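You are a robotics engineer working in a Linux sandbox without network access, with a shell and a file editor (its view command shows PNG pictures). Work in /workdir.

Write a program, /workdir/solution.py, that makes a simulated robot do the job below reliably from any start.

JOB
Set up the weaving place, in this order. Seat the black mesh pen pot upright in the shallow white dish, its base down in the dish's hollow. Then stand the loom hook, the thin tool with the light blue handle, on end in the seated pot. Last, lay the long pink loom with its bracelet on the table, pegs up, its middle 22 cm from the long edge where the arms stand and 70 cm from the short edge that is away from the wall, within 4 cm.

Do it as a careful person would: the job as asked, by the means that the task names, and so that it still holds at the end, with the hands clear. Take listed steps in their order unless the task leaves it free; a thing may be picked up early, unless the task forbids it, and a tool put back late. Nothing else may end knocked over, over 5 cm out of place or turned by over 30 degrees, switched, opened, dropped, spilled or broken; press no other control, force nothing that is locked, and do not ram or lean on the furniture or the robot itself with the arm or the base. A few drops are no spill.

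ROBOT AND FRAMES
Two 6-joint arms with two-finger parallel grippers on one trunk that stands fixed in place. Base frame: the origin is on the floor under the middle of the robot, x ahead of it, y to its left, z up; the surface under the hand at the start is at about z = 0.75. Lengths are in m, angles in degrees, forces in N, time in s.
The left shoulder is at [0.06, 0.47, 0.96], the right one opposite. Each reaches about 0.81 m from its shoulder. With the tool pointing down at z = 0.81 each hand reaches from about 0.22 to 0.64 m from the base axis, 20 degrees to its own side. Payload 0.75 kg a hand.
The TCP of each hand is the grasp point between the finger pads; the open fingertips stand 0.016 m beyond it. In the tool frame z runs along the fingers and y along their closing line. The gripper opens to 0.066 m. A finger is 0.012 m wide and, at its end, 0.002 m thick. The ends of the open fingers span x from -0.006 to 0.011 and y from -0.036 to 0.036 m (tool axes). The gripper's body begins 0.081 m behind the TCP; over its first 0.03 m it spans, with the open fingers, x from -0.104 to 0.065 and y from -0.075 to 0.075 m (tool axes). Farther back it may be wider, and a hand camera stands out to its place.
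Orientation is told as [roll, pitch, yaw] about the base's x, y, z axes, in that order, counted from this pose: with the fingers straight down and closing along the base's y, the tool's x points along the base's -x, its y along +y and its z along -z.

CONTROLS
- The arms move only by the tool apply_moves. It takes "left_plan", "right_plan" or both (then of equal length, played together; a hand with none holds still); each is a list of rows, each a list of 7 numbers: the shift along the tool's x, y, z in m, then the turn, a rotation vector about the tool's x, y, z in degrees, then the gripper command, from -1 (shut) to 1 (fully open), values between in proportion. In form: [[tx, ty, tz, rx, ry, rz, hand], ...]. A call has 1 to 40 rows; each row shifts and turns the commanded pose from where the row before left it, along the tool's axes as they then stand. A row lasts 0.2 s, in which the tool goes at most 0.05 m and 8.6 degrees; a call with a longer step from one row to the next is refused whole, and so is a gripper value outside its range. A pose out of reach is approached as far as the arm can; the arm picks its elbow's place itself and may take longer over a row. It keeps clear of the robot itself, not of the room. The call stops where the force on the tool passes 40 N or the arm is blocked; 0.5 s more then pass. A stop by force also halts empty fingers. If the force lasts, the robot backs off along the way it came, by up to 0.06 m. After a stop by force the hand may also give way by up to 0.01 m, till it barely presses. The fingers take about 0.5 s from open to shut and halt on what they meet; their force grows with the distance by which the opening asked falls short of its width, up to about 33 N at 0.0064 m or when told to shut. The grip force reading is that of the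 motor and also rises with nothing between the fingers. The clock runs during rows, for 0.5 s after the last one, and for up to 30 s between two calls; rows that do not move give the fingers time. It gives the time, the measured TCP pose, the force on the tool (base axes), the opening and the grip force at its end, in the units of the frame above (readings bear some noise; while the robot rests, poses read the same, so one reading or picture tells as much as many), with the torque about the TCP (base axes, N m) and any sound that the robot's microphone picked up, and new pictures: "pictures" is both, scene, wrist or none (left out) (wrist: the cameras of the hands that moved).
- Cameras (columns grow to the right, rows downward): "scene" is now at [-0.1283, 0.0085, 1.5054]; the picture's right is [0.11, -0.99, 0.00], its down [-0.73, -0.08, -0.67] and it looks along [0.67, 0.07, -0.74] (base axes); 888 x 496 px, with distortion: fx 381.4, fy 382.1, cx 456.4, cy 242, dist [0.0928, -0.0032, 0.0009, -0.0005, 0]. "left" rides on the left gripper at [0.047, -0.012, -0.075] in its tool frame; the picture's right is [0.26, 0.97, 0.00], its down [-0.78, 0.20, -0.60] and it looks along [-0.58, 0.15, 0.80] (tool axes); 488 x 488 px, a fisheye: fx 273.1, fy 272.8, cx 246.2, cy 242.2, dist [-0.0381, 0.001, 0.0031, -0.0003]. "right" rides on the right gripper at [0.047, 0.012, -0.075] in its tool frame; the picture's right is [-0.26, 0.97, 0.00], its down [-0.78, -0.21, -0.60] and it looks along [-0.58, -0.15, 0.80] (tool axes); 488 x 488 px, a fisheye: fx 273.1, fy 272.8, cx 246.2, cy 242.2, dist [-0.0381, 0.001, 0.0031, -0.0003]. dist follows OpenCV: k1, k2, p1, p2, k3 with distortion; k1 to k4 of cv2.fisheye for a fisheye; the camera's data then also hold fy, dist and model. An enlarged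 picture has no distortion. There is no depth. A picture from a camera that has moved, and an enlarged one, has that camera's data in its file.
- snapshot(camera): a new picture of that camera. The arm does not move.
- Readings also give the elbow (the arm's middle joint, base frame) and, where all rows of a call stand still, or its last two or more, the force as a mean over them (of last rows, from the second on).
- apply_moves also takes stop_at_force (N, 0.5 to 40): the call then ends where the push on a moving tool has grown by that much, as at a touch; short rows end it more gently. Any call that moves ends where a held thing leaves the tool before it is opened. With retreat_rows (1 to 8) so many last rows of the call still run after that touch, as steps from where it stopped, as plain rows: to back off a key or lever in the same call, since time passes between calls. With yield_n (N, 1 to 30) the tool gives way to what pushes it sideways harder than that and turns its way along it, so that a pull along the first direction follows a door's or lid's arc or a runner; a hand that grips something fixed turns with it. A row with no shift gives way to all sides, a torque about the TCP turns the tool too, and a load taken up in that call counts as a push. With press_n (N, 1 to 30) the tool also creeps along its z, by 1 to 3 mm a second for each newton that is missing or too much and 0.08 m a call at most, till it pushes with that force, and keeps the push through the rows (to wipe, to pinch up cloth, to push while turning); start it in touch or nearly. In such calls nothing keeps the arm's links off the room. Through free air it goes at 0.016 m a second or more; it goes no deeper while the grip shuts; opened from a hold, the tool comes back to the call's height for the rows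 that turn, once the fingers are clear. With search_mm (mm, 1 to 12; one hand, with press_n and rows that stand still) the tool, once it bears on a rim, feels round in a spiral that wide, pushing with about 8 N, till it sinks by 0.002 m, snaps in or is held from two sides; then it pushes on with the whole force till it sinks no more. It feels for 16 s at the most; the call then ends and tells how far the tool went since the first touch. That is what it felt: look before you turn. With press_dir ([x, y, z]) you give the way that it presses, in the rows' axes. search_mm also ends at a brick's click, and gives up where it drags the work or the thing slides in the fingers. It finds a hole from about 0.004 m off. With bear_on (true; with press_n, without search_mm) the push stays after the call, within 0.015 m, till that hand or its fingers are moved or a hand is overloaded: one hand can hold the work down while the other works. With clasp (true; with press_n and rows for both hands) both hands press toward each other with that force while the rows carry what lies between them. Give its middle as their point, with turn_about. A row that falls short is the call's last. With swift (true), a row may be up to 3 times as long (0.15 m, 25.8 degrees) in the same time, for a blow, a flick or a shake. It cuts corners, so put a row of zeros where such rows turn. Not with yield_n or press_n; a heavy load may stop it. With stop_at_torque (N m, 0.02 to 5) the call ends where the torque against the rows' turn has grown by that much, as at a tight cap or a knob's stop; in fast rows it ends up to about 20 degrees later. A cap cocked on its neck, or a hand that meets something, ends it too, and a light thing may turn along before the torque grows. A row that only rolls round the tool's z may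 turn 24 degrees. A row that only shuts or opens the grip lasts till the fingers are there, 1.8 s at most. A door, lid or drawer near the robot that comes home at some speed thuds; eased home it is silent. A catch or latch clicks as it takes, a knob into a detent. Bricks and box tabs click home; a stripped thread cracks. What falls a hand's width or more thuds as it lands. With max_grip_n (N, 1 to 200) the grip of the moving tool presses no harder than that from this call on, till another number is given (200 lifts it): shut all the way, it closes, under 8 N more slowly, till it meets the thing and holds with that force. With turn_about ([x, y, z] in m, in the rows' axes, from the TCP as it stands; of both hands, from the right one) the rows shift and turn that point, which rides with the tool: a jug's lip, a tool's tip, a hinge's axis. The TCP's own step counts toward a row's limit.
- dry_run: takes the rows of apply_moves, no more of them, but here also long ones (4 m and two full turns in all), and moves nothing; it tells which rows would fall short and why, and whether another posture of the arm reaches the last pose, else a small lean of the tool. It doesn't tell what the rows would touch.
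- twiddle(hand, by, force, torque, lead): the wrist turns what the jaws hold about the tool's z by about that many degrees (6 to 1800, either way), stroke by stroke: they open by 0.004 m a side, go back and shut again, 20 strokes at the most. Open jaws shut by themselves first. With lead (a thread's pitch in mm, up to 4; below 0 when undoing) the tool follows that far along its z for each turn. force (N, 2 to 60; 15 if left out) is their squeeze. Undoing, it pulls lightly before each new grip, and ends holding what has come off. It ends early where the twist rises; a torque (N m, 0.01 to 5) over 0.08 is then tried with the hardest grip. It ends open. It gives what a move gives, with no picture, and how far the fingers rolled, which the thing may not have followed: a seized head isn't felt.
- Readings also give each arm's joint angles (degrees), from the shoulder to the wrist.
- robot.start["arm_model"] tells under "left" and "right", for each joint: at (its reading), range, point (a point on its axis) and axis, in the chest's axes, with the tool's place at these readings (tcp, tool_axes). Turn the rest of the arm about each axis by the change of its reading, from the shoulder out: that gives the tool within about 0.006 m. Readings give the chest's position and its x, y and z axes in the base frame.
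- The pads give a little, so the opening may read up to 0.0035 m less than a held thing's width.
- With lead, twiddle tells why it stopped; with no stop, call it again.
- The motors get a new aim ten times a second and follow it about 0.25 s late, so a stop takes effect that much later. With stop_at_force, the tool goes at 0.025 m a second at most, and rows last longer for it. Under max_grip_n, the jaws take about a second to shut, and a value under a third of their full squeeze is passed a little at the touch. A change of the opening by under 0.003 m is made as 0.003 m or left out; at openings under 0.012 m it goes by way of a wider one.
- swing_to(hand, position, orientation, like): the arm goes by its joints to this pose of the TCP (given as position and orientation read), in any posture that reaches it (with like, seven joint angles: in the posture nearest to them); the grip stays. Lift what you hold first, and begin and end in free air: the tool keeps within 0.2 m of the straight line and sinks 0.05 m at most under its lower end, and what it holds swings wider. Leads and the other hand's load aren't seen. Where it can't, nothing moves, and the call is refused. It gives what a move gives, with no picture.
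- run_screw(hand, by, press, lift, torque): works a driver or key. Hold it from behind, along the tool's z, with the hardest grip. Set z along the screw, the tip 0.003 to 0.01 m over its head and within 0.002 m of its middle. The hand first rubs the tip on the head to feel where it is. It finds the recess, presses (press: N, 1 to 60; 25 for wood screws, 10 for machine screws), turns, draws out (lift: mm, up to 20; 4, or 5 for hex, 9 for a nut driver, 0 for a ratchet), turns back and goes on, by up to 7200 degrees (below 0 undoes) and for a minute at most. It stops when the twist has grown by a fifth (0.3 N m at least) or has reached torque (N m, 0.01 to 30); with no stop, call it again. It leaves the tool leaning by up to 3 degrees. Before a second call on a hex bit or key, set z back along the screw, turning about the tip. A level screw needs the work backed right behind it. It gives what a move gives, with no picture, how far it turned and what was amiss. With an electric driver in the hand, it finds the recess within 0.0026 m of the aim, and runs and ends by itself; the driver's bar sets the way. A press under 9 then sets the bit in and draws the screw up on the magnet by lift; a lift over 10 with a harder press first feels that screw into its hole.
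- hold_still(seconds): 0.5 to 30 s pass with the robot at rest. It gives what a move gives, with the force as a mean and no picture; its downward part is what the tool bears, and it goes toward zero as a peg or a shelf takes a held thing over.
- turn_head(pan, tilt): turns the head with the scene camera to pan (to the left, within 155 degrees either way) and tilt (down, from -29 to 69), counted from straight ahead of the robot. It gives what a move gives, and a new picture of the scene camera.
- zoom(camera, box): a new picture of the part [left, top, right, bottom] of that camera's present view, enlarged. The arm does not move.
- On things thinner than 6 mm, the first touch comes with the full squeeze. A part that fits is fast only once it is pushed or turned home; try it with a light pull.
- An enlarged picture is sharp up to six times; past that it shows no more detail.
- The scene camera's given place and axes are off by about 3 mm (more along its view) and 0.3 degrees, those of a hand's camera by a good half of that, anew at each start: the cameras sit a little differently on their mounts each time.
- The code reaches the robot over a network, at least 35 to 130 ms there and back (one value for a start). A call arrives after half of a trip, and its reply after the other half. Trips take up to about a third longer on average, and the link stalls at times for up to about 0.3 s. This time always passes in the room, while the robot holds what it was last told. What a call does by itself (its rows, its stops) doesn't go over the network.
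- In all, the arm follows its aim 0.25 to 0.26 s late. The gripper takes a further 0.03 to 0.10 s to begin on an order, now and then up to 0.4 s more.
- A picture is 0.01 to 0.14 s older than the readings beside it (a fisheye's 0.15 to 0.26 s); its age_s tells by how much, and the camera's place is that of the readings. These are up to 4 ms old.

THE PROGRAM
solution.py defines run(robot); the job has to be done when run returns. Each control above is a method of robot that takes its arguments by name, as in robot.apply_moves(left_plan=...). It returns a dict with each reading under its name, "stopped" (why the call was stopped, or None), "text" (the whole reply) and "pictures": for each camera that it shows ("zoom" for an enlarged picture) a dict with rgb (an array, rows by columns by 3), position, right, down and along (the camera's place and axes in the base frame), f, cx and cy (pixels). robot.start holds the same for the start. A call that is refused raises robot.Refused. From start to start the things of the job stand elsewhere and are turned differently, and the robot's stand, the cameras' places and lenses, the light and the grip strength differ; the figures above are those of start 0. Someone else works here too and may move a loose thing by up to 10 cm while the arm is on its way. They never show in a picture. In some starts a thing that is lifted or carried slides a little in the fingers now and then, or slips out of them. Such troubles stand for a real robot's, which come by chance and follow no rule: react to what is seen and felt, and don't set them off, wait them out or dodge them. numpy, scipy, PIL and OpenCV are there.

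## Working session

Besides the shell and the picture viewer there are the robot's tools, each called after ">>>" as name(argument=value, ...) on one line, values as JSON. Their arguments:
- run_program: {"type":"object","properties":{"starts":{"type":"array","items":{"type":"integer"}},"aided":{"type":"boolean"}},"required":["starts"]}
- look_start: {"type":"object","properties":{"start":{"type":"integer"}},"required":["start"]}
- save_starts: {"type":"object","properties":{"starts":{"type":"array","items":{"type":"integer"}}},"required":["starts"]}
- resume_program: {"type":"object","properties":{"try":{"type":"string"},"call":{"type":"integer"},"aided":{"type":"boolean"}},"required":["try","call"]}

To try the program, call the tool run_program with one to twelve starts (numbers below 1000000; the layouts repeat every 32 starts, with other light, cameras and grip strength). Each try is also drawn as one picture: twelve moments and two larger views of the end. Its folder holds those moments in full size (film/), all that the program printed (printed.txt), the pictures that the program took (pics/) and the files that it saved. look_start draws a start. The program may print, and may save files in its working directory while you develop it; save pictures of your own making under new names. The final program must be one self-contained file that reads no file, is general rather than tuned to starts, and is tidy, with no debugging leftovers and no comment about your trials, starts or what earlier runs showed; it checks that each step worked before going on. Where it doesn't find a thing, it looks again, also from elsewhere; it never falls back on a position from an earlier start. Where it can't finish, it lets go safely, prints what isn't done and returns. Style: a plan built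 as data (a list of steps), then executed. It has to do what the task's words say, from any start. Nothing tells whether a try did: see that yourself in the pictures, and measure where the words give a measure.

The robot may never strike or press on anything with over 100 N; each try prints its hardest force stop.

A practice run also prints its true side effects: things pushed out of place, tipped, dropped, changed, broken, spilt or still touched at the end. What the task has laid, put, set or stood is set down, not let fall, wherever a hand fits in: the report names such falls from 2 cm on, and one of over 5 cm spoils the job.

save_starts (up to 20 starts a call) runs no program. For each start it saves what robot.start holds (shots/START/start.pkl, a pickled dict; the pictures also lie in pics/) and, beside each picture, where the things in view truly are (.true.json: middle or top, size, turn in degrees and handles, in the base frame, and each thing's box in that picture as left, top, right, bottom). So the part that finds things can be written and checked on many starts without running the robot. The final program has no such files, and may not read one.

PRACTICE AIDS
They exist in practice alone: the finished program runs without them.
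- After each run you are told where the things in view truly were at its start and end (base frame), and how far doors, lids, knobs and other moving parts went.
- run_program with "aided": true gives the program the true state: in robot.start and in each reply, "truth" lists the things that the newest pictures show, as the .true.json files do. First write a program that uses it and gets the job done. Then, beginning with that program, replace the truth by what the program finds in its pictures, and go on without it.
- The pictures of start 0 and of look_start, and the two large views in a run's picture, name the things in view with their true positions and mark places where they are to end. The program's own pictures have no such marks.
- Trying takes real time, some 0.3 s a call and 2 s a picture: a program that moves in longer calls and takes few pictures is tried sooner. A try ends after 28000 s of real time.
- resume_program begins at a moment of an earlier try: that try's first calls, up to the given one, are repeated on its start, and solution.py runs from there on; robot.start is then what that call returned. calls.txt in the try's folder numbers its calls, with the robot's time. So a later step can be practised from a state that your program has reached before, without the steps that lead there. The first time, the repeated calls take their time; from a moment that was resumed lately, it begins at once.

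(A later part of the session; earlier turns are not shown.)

```bash
cd /workdir && sed -n 720,1230p solution.py
```

```text
        self.play([self.command], pictures="wrist")
        view = View(self.reply["pictures"][self.side])
        position, axes = self.read_pose()
        mount, mount_axes = axes.T @ (view.position - position), axes.T @ view.axes
        view.position, view.axes = self.position + self.axes @ mount, self.axes @ mount_axes
        view.matched = table.register(view, self.axes[:, 2])
        if view.matched:
            true = view.axes @ mount_axes.T
            roll = turn("Z", self.stance[2])
            self.twist = roll @ axes.T @ true @ roll.T
            self.shift = turn("Z", -heading(position - self.shoulder)) @ (view.position - true @ mount - position)
        return view

    # Motion.

    def play(self, postures, pictures="none", **options):
        """Send rows that pass through these postures."""
        rows, last = [], self.command
        position, axes = self.forward(last)
        for goal in postures:
            end, end_axes = self.forward(goal)
            angle = np.degrees(Rotation.from_matrix(axes.T @ end_axes).magnitude())
            count = int(max(np.linalg.norm(end - position) / 0.045, angle / 8)) + 1
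            for posture in np.linspace(last, goal, count + 1)[1:]:
                end, end_axes = self.forward(posture)
                spin = Rotation.from_matrix(axes.T @ end_axes).as_rotvec(degrees=True)
                rows.append([float(v) for v in (*axes.T @ (end - position), *spin, self.grip)])
                position, axes = end, end_axes
            last = goal
        for first in range(0, len(rows), 40):
            self.reply = self.robot.apply_moves(**{self.side + "_plan": rows[first:first + 40]},
                                                pictures=pictures, **options)
            if self.reply["stopped"] or "out of reach" in self.reply["text"]:
                self.command = self.read_posture()
                raise Trouble(f"the {self.side} arm stopped: {self.reply['stopped'] or 'out of reach'}")
        self.command = last

    def _leads(self, posture):
        """How far the command runs ahead of each joint as it falls and as it rises, due to friction."""
        position, axes = self.forward(posture)
        out = apart(position - 0.8 * self.links[2] * axes[:, 2], self.shoulder)
        return np.array([[-0.15, 0.39 - 6.0 * out, -0.87, -0.25, 0, -0.2], [0.15, 0.3 - 1.2 * out, 0, 0.25, 0, 0.2]])

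    def move(self, position, stance=None, speed=0.12):
        """Go straight to a true position, allowing for each joint's friction, and come to rest."""
        here = self.read_posture()
        here[4] = self.aim[4]
        start, start_stance = self.forward(here)[0], self.stance_in(here)
        stance = self.stance_in(self.aim) if stance is None else np.array(stance, float)
        end = position - self._offset(position)
        self.aim = self.inverse(end, stance)
        count = int(np.ceil(max(np.linalg.norm(end - start) / (0.2 * speed), 1,
                                np.abs(stance - start_stance).sum() / 6, np.abs(self.aim - here)[:4].max() / 5)))
        lead, run, postures = (self.command - here) * [1, 1, 1, 1, 0, 1], np.zeros(6), []
        for part in np.linspace(0, 1, count + 1)[1:]:
            posture = self.inverse(start + part * (end - start), start_stance + part * (stance - start_stance))
            step, here = posture - here, posture
            run = np.where(step * run > 0, run + step, step)
            lead = lead + (np.choose(run > 0, self._leads(posture)) - lead) * np.minimum(np.abs(run) / 0.15, 1)
            postures.append(posture + lead)
        self.play(postures + [postures[-1]] * 2)

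    def carry(self, position, stance, speed=0.12):
        """Move with something in the fingers, and note the pose for the way back."""
        self.move(position, stance, speed)
        self.way_back.append((position, stance))

    def feel_table(self, position, stance):
        """Touch the table with the fingertips, then hold them just clear of it."""
        self.move(position - 0.002 * UP, stance, speed=0.03)
        touched = self.position[2]
        for _ in range(3):
            self.move(at_height(position, touched + 0.002))
            if 0.0005 < self.position[2] - touched < 0.0035:
                break

    def swing(self, position, stance):
        """Go by the joints to a pose in free air; this also fixes the commanded pose anew."""
        posture = self.inverse(np.array(position, float), stance)
        position, axes = self.forward(posture)
        waist, shoulder, elbow, pitch, _, roll = posture
        self.reply = self.robot.swing_to(
            hand=self.side, position=position.tolist(),
            orientation=Rotation.from_matrix(axes @ self.DOWN).as_euler("xyz", degrees=True).tolist(),
            like=[float(v) for v in (self.sign * waist, shoulder - 11, 0, elbow + 11, 0, pitch, self.sign * roll)])
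        self.command = self.aim = posture

    def set_opening(self, width):
        self.grip = float(np.clip(2 * width / FULL_OPENING - 1, -1, 1))
        self.play([self.command] * 4)

    def drawn_in(self, position, stance):
        """The position, or the nearest one toward the shoulder that the arm reaches with ease."""
        while self.stretch(position, stance) > 0.93:
            position = position + 0.005 * toward(heading(self.shoulder - position))
        return position

    def park(self):
        if self.position[2] < TRAVEL_Z:
            self.move(self.drawn_in(at_height(self.position, TRAVEL_Z), self.stance_in(self.aim)))
        self.swing(self.shoulder + [0.22, 0, 0.1], (0, 0, 0))


# ---------------------------------------------------------------- the workplace

class Workplace:
    """The robot at the table, and what it last saw there."""

    GAZES = ((0, 50), (-8, 54), (8, 46))
    LOOKOUTS = (("right", 0.40, -0.33), ("right", 0.50, -0.15), ("left", 0.48, 0.12))

    def __init__(self, robot):
        self.robot = robot
        self.arms = {side: Arm(robot, side) for side in ("left", "right")}
        self.setbacks = 0
        self.scene = self.mosaic = self.table = None
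        self.dish = self.pot = self.loom = self.loom_place = None

    def survey(self):
        """With the arms out of the way, map the table; after a setback, from another head pose."""
        for arm in self.arms.values():
            arm.park()
        pan, tilt = self.GAZES[self.setbacks % len(self.GAZES)]
        self.robot.turn_head(pan=pan, tilt=tilt)
        self.robot.hold_still(seconds=0.5)
        self.scene = View(self.robot.snapshot(camera="scene")["pictures"]["scene"])
        tiles = [self.zoom(xs + ys, TABLE_Z, TABLE_Z + 0.03)
                 for xs in ((0.2, 0.5), (0.48, 0.86)) for ys in ((-0.66, -0.1), (-0.12, 0.44))]
        self.mosaic = Mosaic([self.scene] + tiles)
        self.table = TableMap(self.mosaic)

    def zoom(self, area, low, high):
        pixels = self.scene.project([[x, y, z] for x in area[:2] for y in area[2:] for z in (low, high)])
        box = np.clip([pixels.min(0), pixels.max(0) + 1], 0, self.scene.rgb.shape[1::-1])
        return View(self.robot.zoom(camera="scene", box=box.astype(int).ravel().tolist())["pictures"]["zoom"])

    def closeup(self, pot):
        return self.zoom(around(pot.foot, 0.08), TABLE_Z, pot.foot[2] + POT_HEIGHT + 0.01)

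    def find(self, name, finder):
        """Look for a thing in the survey, and failing that through the hand cameras."""
        found = finder(self.mosaic)
        for side, x, y in self.LOOKOUTS:
            if found is not None:
                return found
            arm = self.arms[side]
            arm.move(np.array([x, y, TRAVEL_Z]), (30, 0, 0))
            view = arm.look(self.table)
            found = finder(view) if view.matched else None
            arm.park()
        if found is None:
            raise Trouble(f"the {name} is not to be seen")
        return found

    def nearer_arm(self, point):
        return min(self.arms.values(), key=lambda arm: apart(point, arm.shoulder))

    def take(self, arm, name, thing, grasp, trace, opening, heights):
        """Come down on a thing, looking again at each height, and shut the fingers on it."""
        position, stance = grasp(thing)
        arm.grip, steep = 2 * opening / FULL_OPENING - 1, np.minimum(stance, [30, 180, 180])
        arm.move(arm.drawn_in(at_height(position + 0.15 * (arm.shoulder - position), TRAVEL_Z), steep), steep, speed=0.2)
        if not arm.look(self.table).matched:
            raise Trouble("the hand camera does not recognise the table")
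        for height in heights:
            position, stance = grasp(thing)
            arm.move(arm.drawn_in(position + height * UP, stance), stance)
            thing = trace(arm.look(self.table), thing)
            if thing is None:
                raise Trouble(f"the {name} is no longer where it was")
        position, stance = grasp(thing)
        arm.move(position + 0.7 * heights[-1] * UP, stance)
        arm.move(position + 0.008 * UP, stance, speed=0.06)
        if position[2] < TABLE_Z + FINGERTIP + 0.005:
            arm.feel_table(position, stance)
        else:
            arm.move(position, stance, speed=0.03)
        arm.set_opening(0)
        if not arm.holding:
            raise Trouble(f"the fingers missed the {name}")
        return thing

    def let_go(self, arm, clearance=0.012):
        arm.way_back = []
        arm.set_opening(arm.opening + 2 * clearance)

    def recover(self):
        """Put back what a hand still holds, and open the fingers."""
        self.setbacks += 1
        for arm in self.arms.values():
            for pose in reversed(arm.way_back):
                for _ in range(3):
                    with suppress(Trouble, self.robot.Refused):
                        if arm.holding:
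                            arm.move(*pose, speed=0.08)
                        break
            if arm.grip == -1:
                with suppress(Trouble, self.robot.Refused):
                    self.let_go(arm)


# ---------------------------------------------------------------- the pot

def pot_is_seated(place):
    place.dish = place.find("dish", find_dish)
    seated = Pot(place.dish + SEAT_HEIGHT * UP, UP)
    place.pot = (trace_pot([place.closeup(seated)], [seated], KNOWN_HEIGHT)
                 or place.find("pot", lambda view: find_pot(view, place.dish)))
    lean = np.degrees(np.arccos(min(place.pot.axis[2], 1)))
    return apart(place.pot.foot, place.dish) < 0.008 and (lean < 5 or lean < 9 and hook_is_standing(place))


def seat_pot(place):
    """Pinch the pot's rim from the side, and set the pot into the dish."""
    pot, dish, arm, lift = place.pot, place.dish, place.nearer_arm(place.pot.foot), 0.047

    def grasp(pot, tilt):
        """The flatter the fingers come, the less deep they fit into the round rim."""
        forward, _, down = turn("Y", tilt).T * [[-1], [1], [1]]
        depth = np.interp(tilt, (30, 45, 60), (0.032, 0.020, 0.011))
        rim = FINGERTIP * UP - depth * down - 0.015 * forward + [0, arm.sign * (POT_RADIUS - POT_WALL / 2), 0]
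        return arm.pose_placing((rim + POT_HEIGHT * down, -down), pot)

    def trace(view, pot):
        return trace_pot([place.closeup(pot), view] if view.matched else [view], [pot], FREE)

    def foot_to(point):
        """The pose that holds the pot at a point, as upright as the arm's reach allows."""
        inward = toward(heading(arm.shoulder - point))
        for lean in np.radians(np.arange(0, 30, 2)):
            axis = np.cos(lean) * UP + np.sin(lean) * inward
            pose = arm.pose_placing(held, (point + POT_RADIUS * np.sin(lean) * UP, axis))
            if arm.stretch(*pose) < 0.94:
                break
        return pose

    def measure():
        """The pot in the tool's frame, and the head camera's picture of it."""
        view, expected = arm.look(place.table), arm.from_tool(held)
        zoom = place.closeup(expected)
        pot = trace_held_pot([zoom, view], expected, arm.position, arm.axes[:, 1])
        if pot is None:
            raise Trouble("the pot does not hang in the fingers as it should")
        return arm.to_tool(pot), zoom

    tilt = next((tilt for tilt in range(30, 64) if arm.stretch(*grasp(pot, tilt)) < 0.93), 64)
    pot = place.take(arm, "pot", pot, lambda pot: grasp(pot, tilt), trace, 0.034, (0.09, 0.055))
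    held = arm.to_tool(pot)
    arm.way_back = [foot_to(pot.foot)]
    arm.move(*foot_to(pot.foot + lift * UP), speed=0.05)
    held, _ = measure()
    arm.way_back = [foot_to(pot.foot), foot_to(pot.foot + lift * UP)]
    arm.move(*arm.way_back[-1], speed=0.06)
    for _ in range(4):
        arm.move(*foot_to(dish + lift * UP), speed=0.08)
        held, zoom = measure()
        seen = find_dish(zoom, around(dish, 0.02))
        if seen is None:
            seen = find_dish(place.zoom(around(dish, 0.18), TABLE_Z, TABLE_Z + DISH_HEIGHT), around(dish, 0.12))
        if seen is None:
            raise Trouble("the dish is no longer where it was")
        dish = seen
        if apart(arm.from_tool(held).foot, dish) < 0.015:
            break
    else:
        raise Trouble("the pot did not get over the dish")
    arm.move(*foot_to(dish + (SEAT_HEIGHT + 0.015) * UP))
    held, _ = measure()
    arm.move(*foot_to(dish + (SEAT_HEIGHT + 0.007) * UP))
    arm.move(*foot_to(dish + (SEAT_HEIGHT - 0.001) * UP), speed=0.03)
    arm.move(arm.position + 0.0015 * UP)  # fingers that still press would tilt the pot as they open
    place.let_go(arm)
    arm.move(arm.position + 0.055 * UP, speed=0.08)


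# ---------------------------------------------------------------- the hook

def hook_is_standing(place):
    view = place.zoom(around(place.pot.foot, 0.09), TABLE_Z, TABLE_Z + 0.17)
    return find_standing_hook(view, place.pot) is not None


def stand_hook(place):
    """Take the hook near its butt, turn the hand level so that it hangs, and lower it into the pot.

    The level hand's own camera cannot see the table, so the other hand watches from the side.
    """
    hook, pot, from_butt = place.find("hook", find_hook), place.pot, 0.02
    arm = place.nearer_arm(hook.point)
    watcher, = (other for other in place.arms.values() if other is not arm)

    def grasp(hook):
        spot = hook.point + from_butt * hook.way
        spot += np.clip(crowding(place.mosaic, spot, hook.way), -0.008, 0.008) * np.cross(UP, hook.way)
        tips = at_height(spot, TABLE_Z if spot[2] < TABLE_Z + HANDLE_WIDTH else spot[2] - HANDLE_WIDTH / 2)
        tilt = next((tilt for tilt in range(45) if arm.stretch(tips + 0.12 * UP, (tilt, 0, 0)) < 0.92), 45)
        fingers = turn("ZY", heading(tips - arm.shoulder), 180 - tilt) @ UP
        closing, position = unit(np.cross(fingers, hook.way)), tips - FINGERTIP * fingers
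        return position, arm.stance_for(position, np.column_stack([np.cross(closing, fingers), closing, fingers]))

    def measure():
        """The hook in the tool's frame; it may have slid or swung in the fingers."""
        hook, view = arm.from_tool(held), watcher.look(place.table)
        zoom = place.zoom(around(hook.point, 0.09), hook.point[2] - 0.12, hook.point[2] + 0.03)
        seen = trace_hook([zoom, view], hook, [place.mosaic, background])
        if seen is None or seen.way[2] > -0.5:
            raise Trouble("the hook does not hang in the fingers as it should")
        return arm.to_tool(seen), view

    def tip_to(point):
        position, stance = arm.pose_placing((held.point + HOOK_LENGTH * held.way, held.way), (point, hanging))
        if not (25 < stance[0] < 110 and abs(stance[2]) < 50):
            raise Trouble("the hook has swung too far in the fingers")
        return position, stance

    def tip():
        hook = arm.from_tool(held)
        return hook.point + HOOK_LENGTH * hook.way

    facing = heading(pot.foot - watcher.shoulder) - 40 * arm.sign
    post = at_height(pot.foot - 0.19 * toward(facing), TRAVEL_Z)
    watcher.grip = 1.0
    watcher.move(post, watcher.stance_for(post, turn("ZY", facing, 155)), speed=0.2)
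    background = watcher.look(place.table)
    if not background.matched:
        raise Trouble("the hand camera does not recognise the table")

    hook = place.take(arm, "hook", hook, grasp, lambda view, hook: trace_hook([place.mosaic, view], hook),
                      0.028, (0.10, 0.05))
    held, home = arm.to_tool(hook), (arm.position, arm.stance_in(arm.aim))
    held = Bar(held.point * [1, 0, 1], unit(held.way * [1, 0, 1]))
    arm.way_back = [home]
    arm.carry(home[0] + 0.03 * UP, home[1], speed=0.08)
    arm.carry(arm.drawn_in(home[0] + 0.16 * UP, home[1]), home[1] * [1, 0, 1])

    # It is brought in from the middle of the table, and stood leaning away from there.
    aside = toward(heading(pot.foot - arm.shoulder) + 90 * arm.sign)
    hanging, mouth = unit(-UP - 0.2 * aside), POT_HEIGHT * UP
    position, stance = tip_to(pot.foot + mouth - 0.12 * aside)
    arm.carry(position - 0.05 * UP, stance * [0.6, 1, 1])
    arm.carry(*tip_to(pot.foot + mouth + 0.04 * UP - 0.06 * aside))
    arm.carry(*tip_to(pot.foot + mouth + 0.04 * UP), speed=0.08)
    held, view = measure()
    pot = trace_pot([place.closeup(pot), view], [pot], KNOWN_HEIGHT)
    if pot is None:
        raise Trouble("the pot is no longer where it was")
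    for _ in range(3):
        arm.carry(*tip_to(pot.foot + mouth + 0.02 * UP), speed=0.08)
        held, _ = measure()
        if apart(tip(), pot.foot) < 0.015 and arm.from_tool(held).way @ hanging > 0.98:
            break
    else:
        raise Trouble("the hook did not get over the pot")
    floor = pot.foot + 0.004 * UP - 0.01 * aside
    arm.move(*tip_to(floor + 0.05 * UP), speed=0.08)
    held, _ = measure()
    arm.move(*tip_to(floor + 0.012 * UP), speed=0.05)
    arm.move(*tip_to(floor), speed=0.02)
    place.let_go(arm)
    arm.move(arm.position - 0.075 * arm.axes[:, 2] + 0.015 * UP, speed=0.06)


# ---------------------------------------------------------------- the loom

def loom_is_laid(place):
    place.loom, place.loom_place = place.find("loom", find_loom), place.find("table's corner", find_loom_place)
    return apart(place.loom.point, place.loom_place) < LOOM_TOLERANCE - 0.01


def free_pose_near(view, loom, goal):
    """The pose for the loom, close to its goal, that best keeps it off the other things."""
    step, points = 0.002, grid(around(goal, 0.24), 0.002, TABLE_Z)
    along, across = np.moveaxis(np.abs((points - loom.point) @ np.array([loom.way, np.cross(UP, loom.way)]).T), -1, 0)
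    free = is_wood(view.colours(points)[0]) | ((along < LOOM_LENGTH / 2 + 0.025) & (across < LOOM_WIDTH / 2 + 0.025))
    free = cv2.morphologyEx(free.astype(np.uint8), cv2.MORPH_CLOSE, np.ones((2, 2)))
    room = cv2.distanceTransform(free, cv2.DIST_L2, 5) * step

    def merit(pose):
        body = plane(pose.point, pose.way, np.linspace(-0.5, 0.5, 53) * LOOM_LENGTH,
                     np.cross(UP, pose.way), np.linspace(-0.5, 0.5, 7) * LOOM_WIDTH)
        rows, columns, _ = np.round((body - points[0, 0]) / step).astype(int).T
        gaps = room[rows, columns]
        return (min(gaps.min(), 0.022) - 0.5 * (gaps == 0).mean() - 0.6 * apart(pose.point, goal)
                - 0.0003 * abs(wrap(heading(pose.way) - heading(loom.way))))

    spots = [spot for spot in grid(around(goal, 0.024), 0.004, TABLE_Z).reshape(-1, 3) if apart(spot, goal) < 0.023]
    return max((Bar(spot, turn("Z", angle) @ loom.way) for spot in spots for angle in range(-24, 25, 4)), key=merit)


def lay_loom(place):
    """Take the loom across the middle of its base and carry it low to its place."""
    arm, lift = place.nearer_arm(place.loom.point), 0.03
    loom = Bar(place.loom.point, place.loom.way * np.sign(place.loom.way @ (place.loom.point - arm.shoulder)))
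    goal = free_pose_near(place.mosaic, loom, place.loom_place)

    def grasp(loom, lean, height=0.0):
        axes = turn("ZY", heading(loom.way), 180 - lean)
        position = loom.point + (0.005 * np.sin(np.radians(lean)) + height) * UP - FINGERTIP * axes[:, 2]
        return position, arm.stance_for(position, axes)

    lean = next((lean for lean in range(12, 32)
                 if max(arm.stretch(*grasp(pose, lean, lift)) for pose in (loom, goal)) < 0.95), 32)
    loom = place.take(arm, "loom", loom, lambda loom: grasp(loom, lean), trace_loom, FULL_OPENING, (0.12, 0.06))
    if abs(arm.opening - LOOM_WIDTH) > 0.008:
        raise Trouble("the fingers did not shut on the loom's base")

    clear = arm.position[2] - grasp(loom, lean)[0][2]

    # The dish's rim may overhang the loom, which is then drawn out from under it first.
    side, to_dish = np.cross(UP, loom.way), place.dish - loom.point
    overlap = DISH_RADIUS + LOOM_WIDTH / 2 + 0.012 - abs(to_dish @ side)
    if overlap > 0 and abs(to_dish @ loom.way) < LOOM_LENGTH / 2 + DISH_RADIUS / 2:
        loom = Bar(loom.point - min(overlap, 0.025) * np.sign(to_dish @ side) * side, loom.way)
        arm.move(*grasp(loom, lean, clear + 0.002), speed=0.03)
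    arm.way_back = [grasp(loom, lean, clear), grasp(loom, lean, lift)]
    arm.move(*arm.way_back[-1], speed=0.05)
    arm.move(*grasp(goal, lean, lift), speed=0.08)
    arm.look(place.table)
    arm.move(*grasp(goal, lean, clear + 0.01), speed=0.06)
    arm.move(*grasp(goal, lean, clear - 0.002), speed=0.03)
    place.let_go(arm)
    arm.move(arm.position - 0.06 * arm.axes[:, 2], speed=0.06)


# ---------------------------------------------------------------- the plan

Step = namedtuple("Step", "words act check")

PLAN = [
    Step("seat the pen pot in the dish", seat_pot, pot_is_seated),
    Step("stand the loom hook in the pot", stand_hook, hook_is_standing),
    Step("lay the loom in its place", lay_loom, loom_is_laid),
]
ROUNDS = 12


def run(robot):
    """Survey the table and work on the first step that does not hold, until all of them do."""
    place, done = Workplace(robot), 0
    for rounds_left in range(ROUNDS, -1, -1):
        try:
            place.survey()
            done = 0
            while done < len(PLAN) and PLAN[done].check(place):
                done += 1
            if done == len(PLAN) or not rounds_left:
                break
            print(f"Going to {PLAN[done].words}.")
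            PLAN[done].act(place)
        except (Trouble, robot.Refused, ValueError) as trouble:
            print(f"Trouble: {trouble}")
            place.recover()
    for step in PLAN[done:]:
        print(f"Not done: {step.words}.")
```

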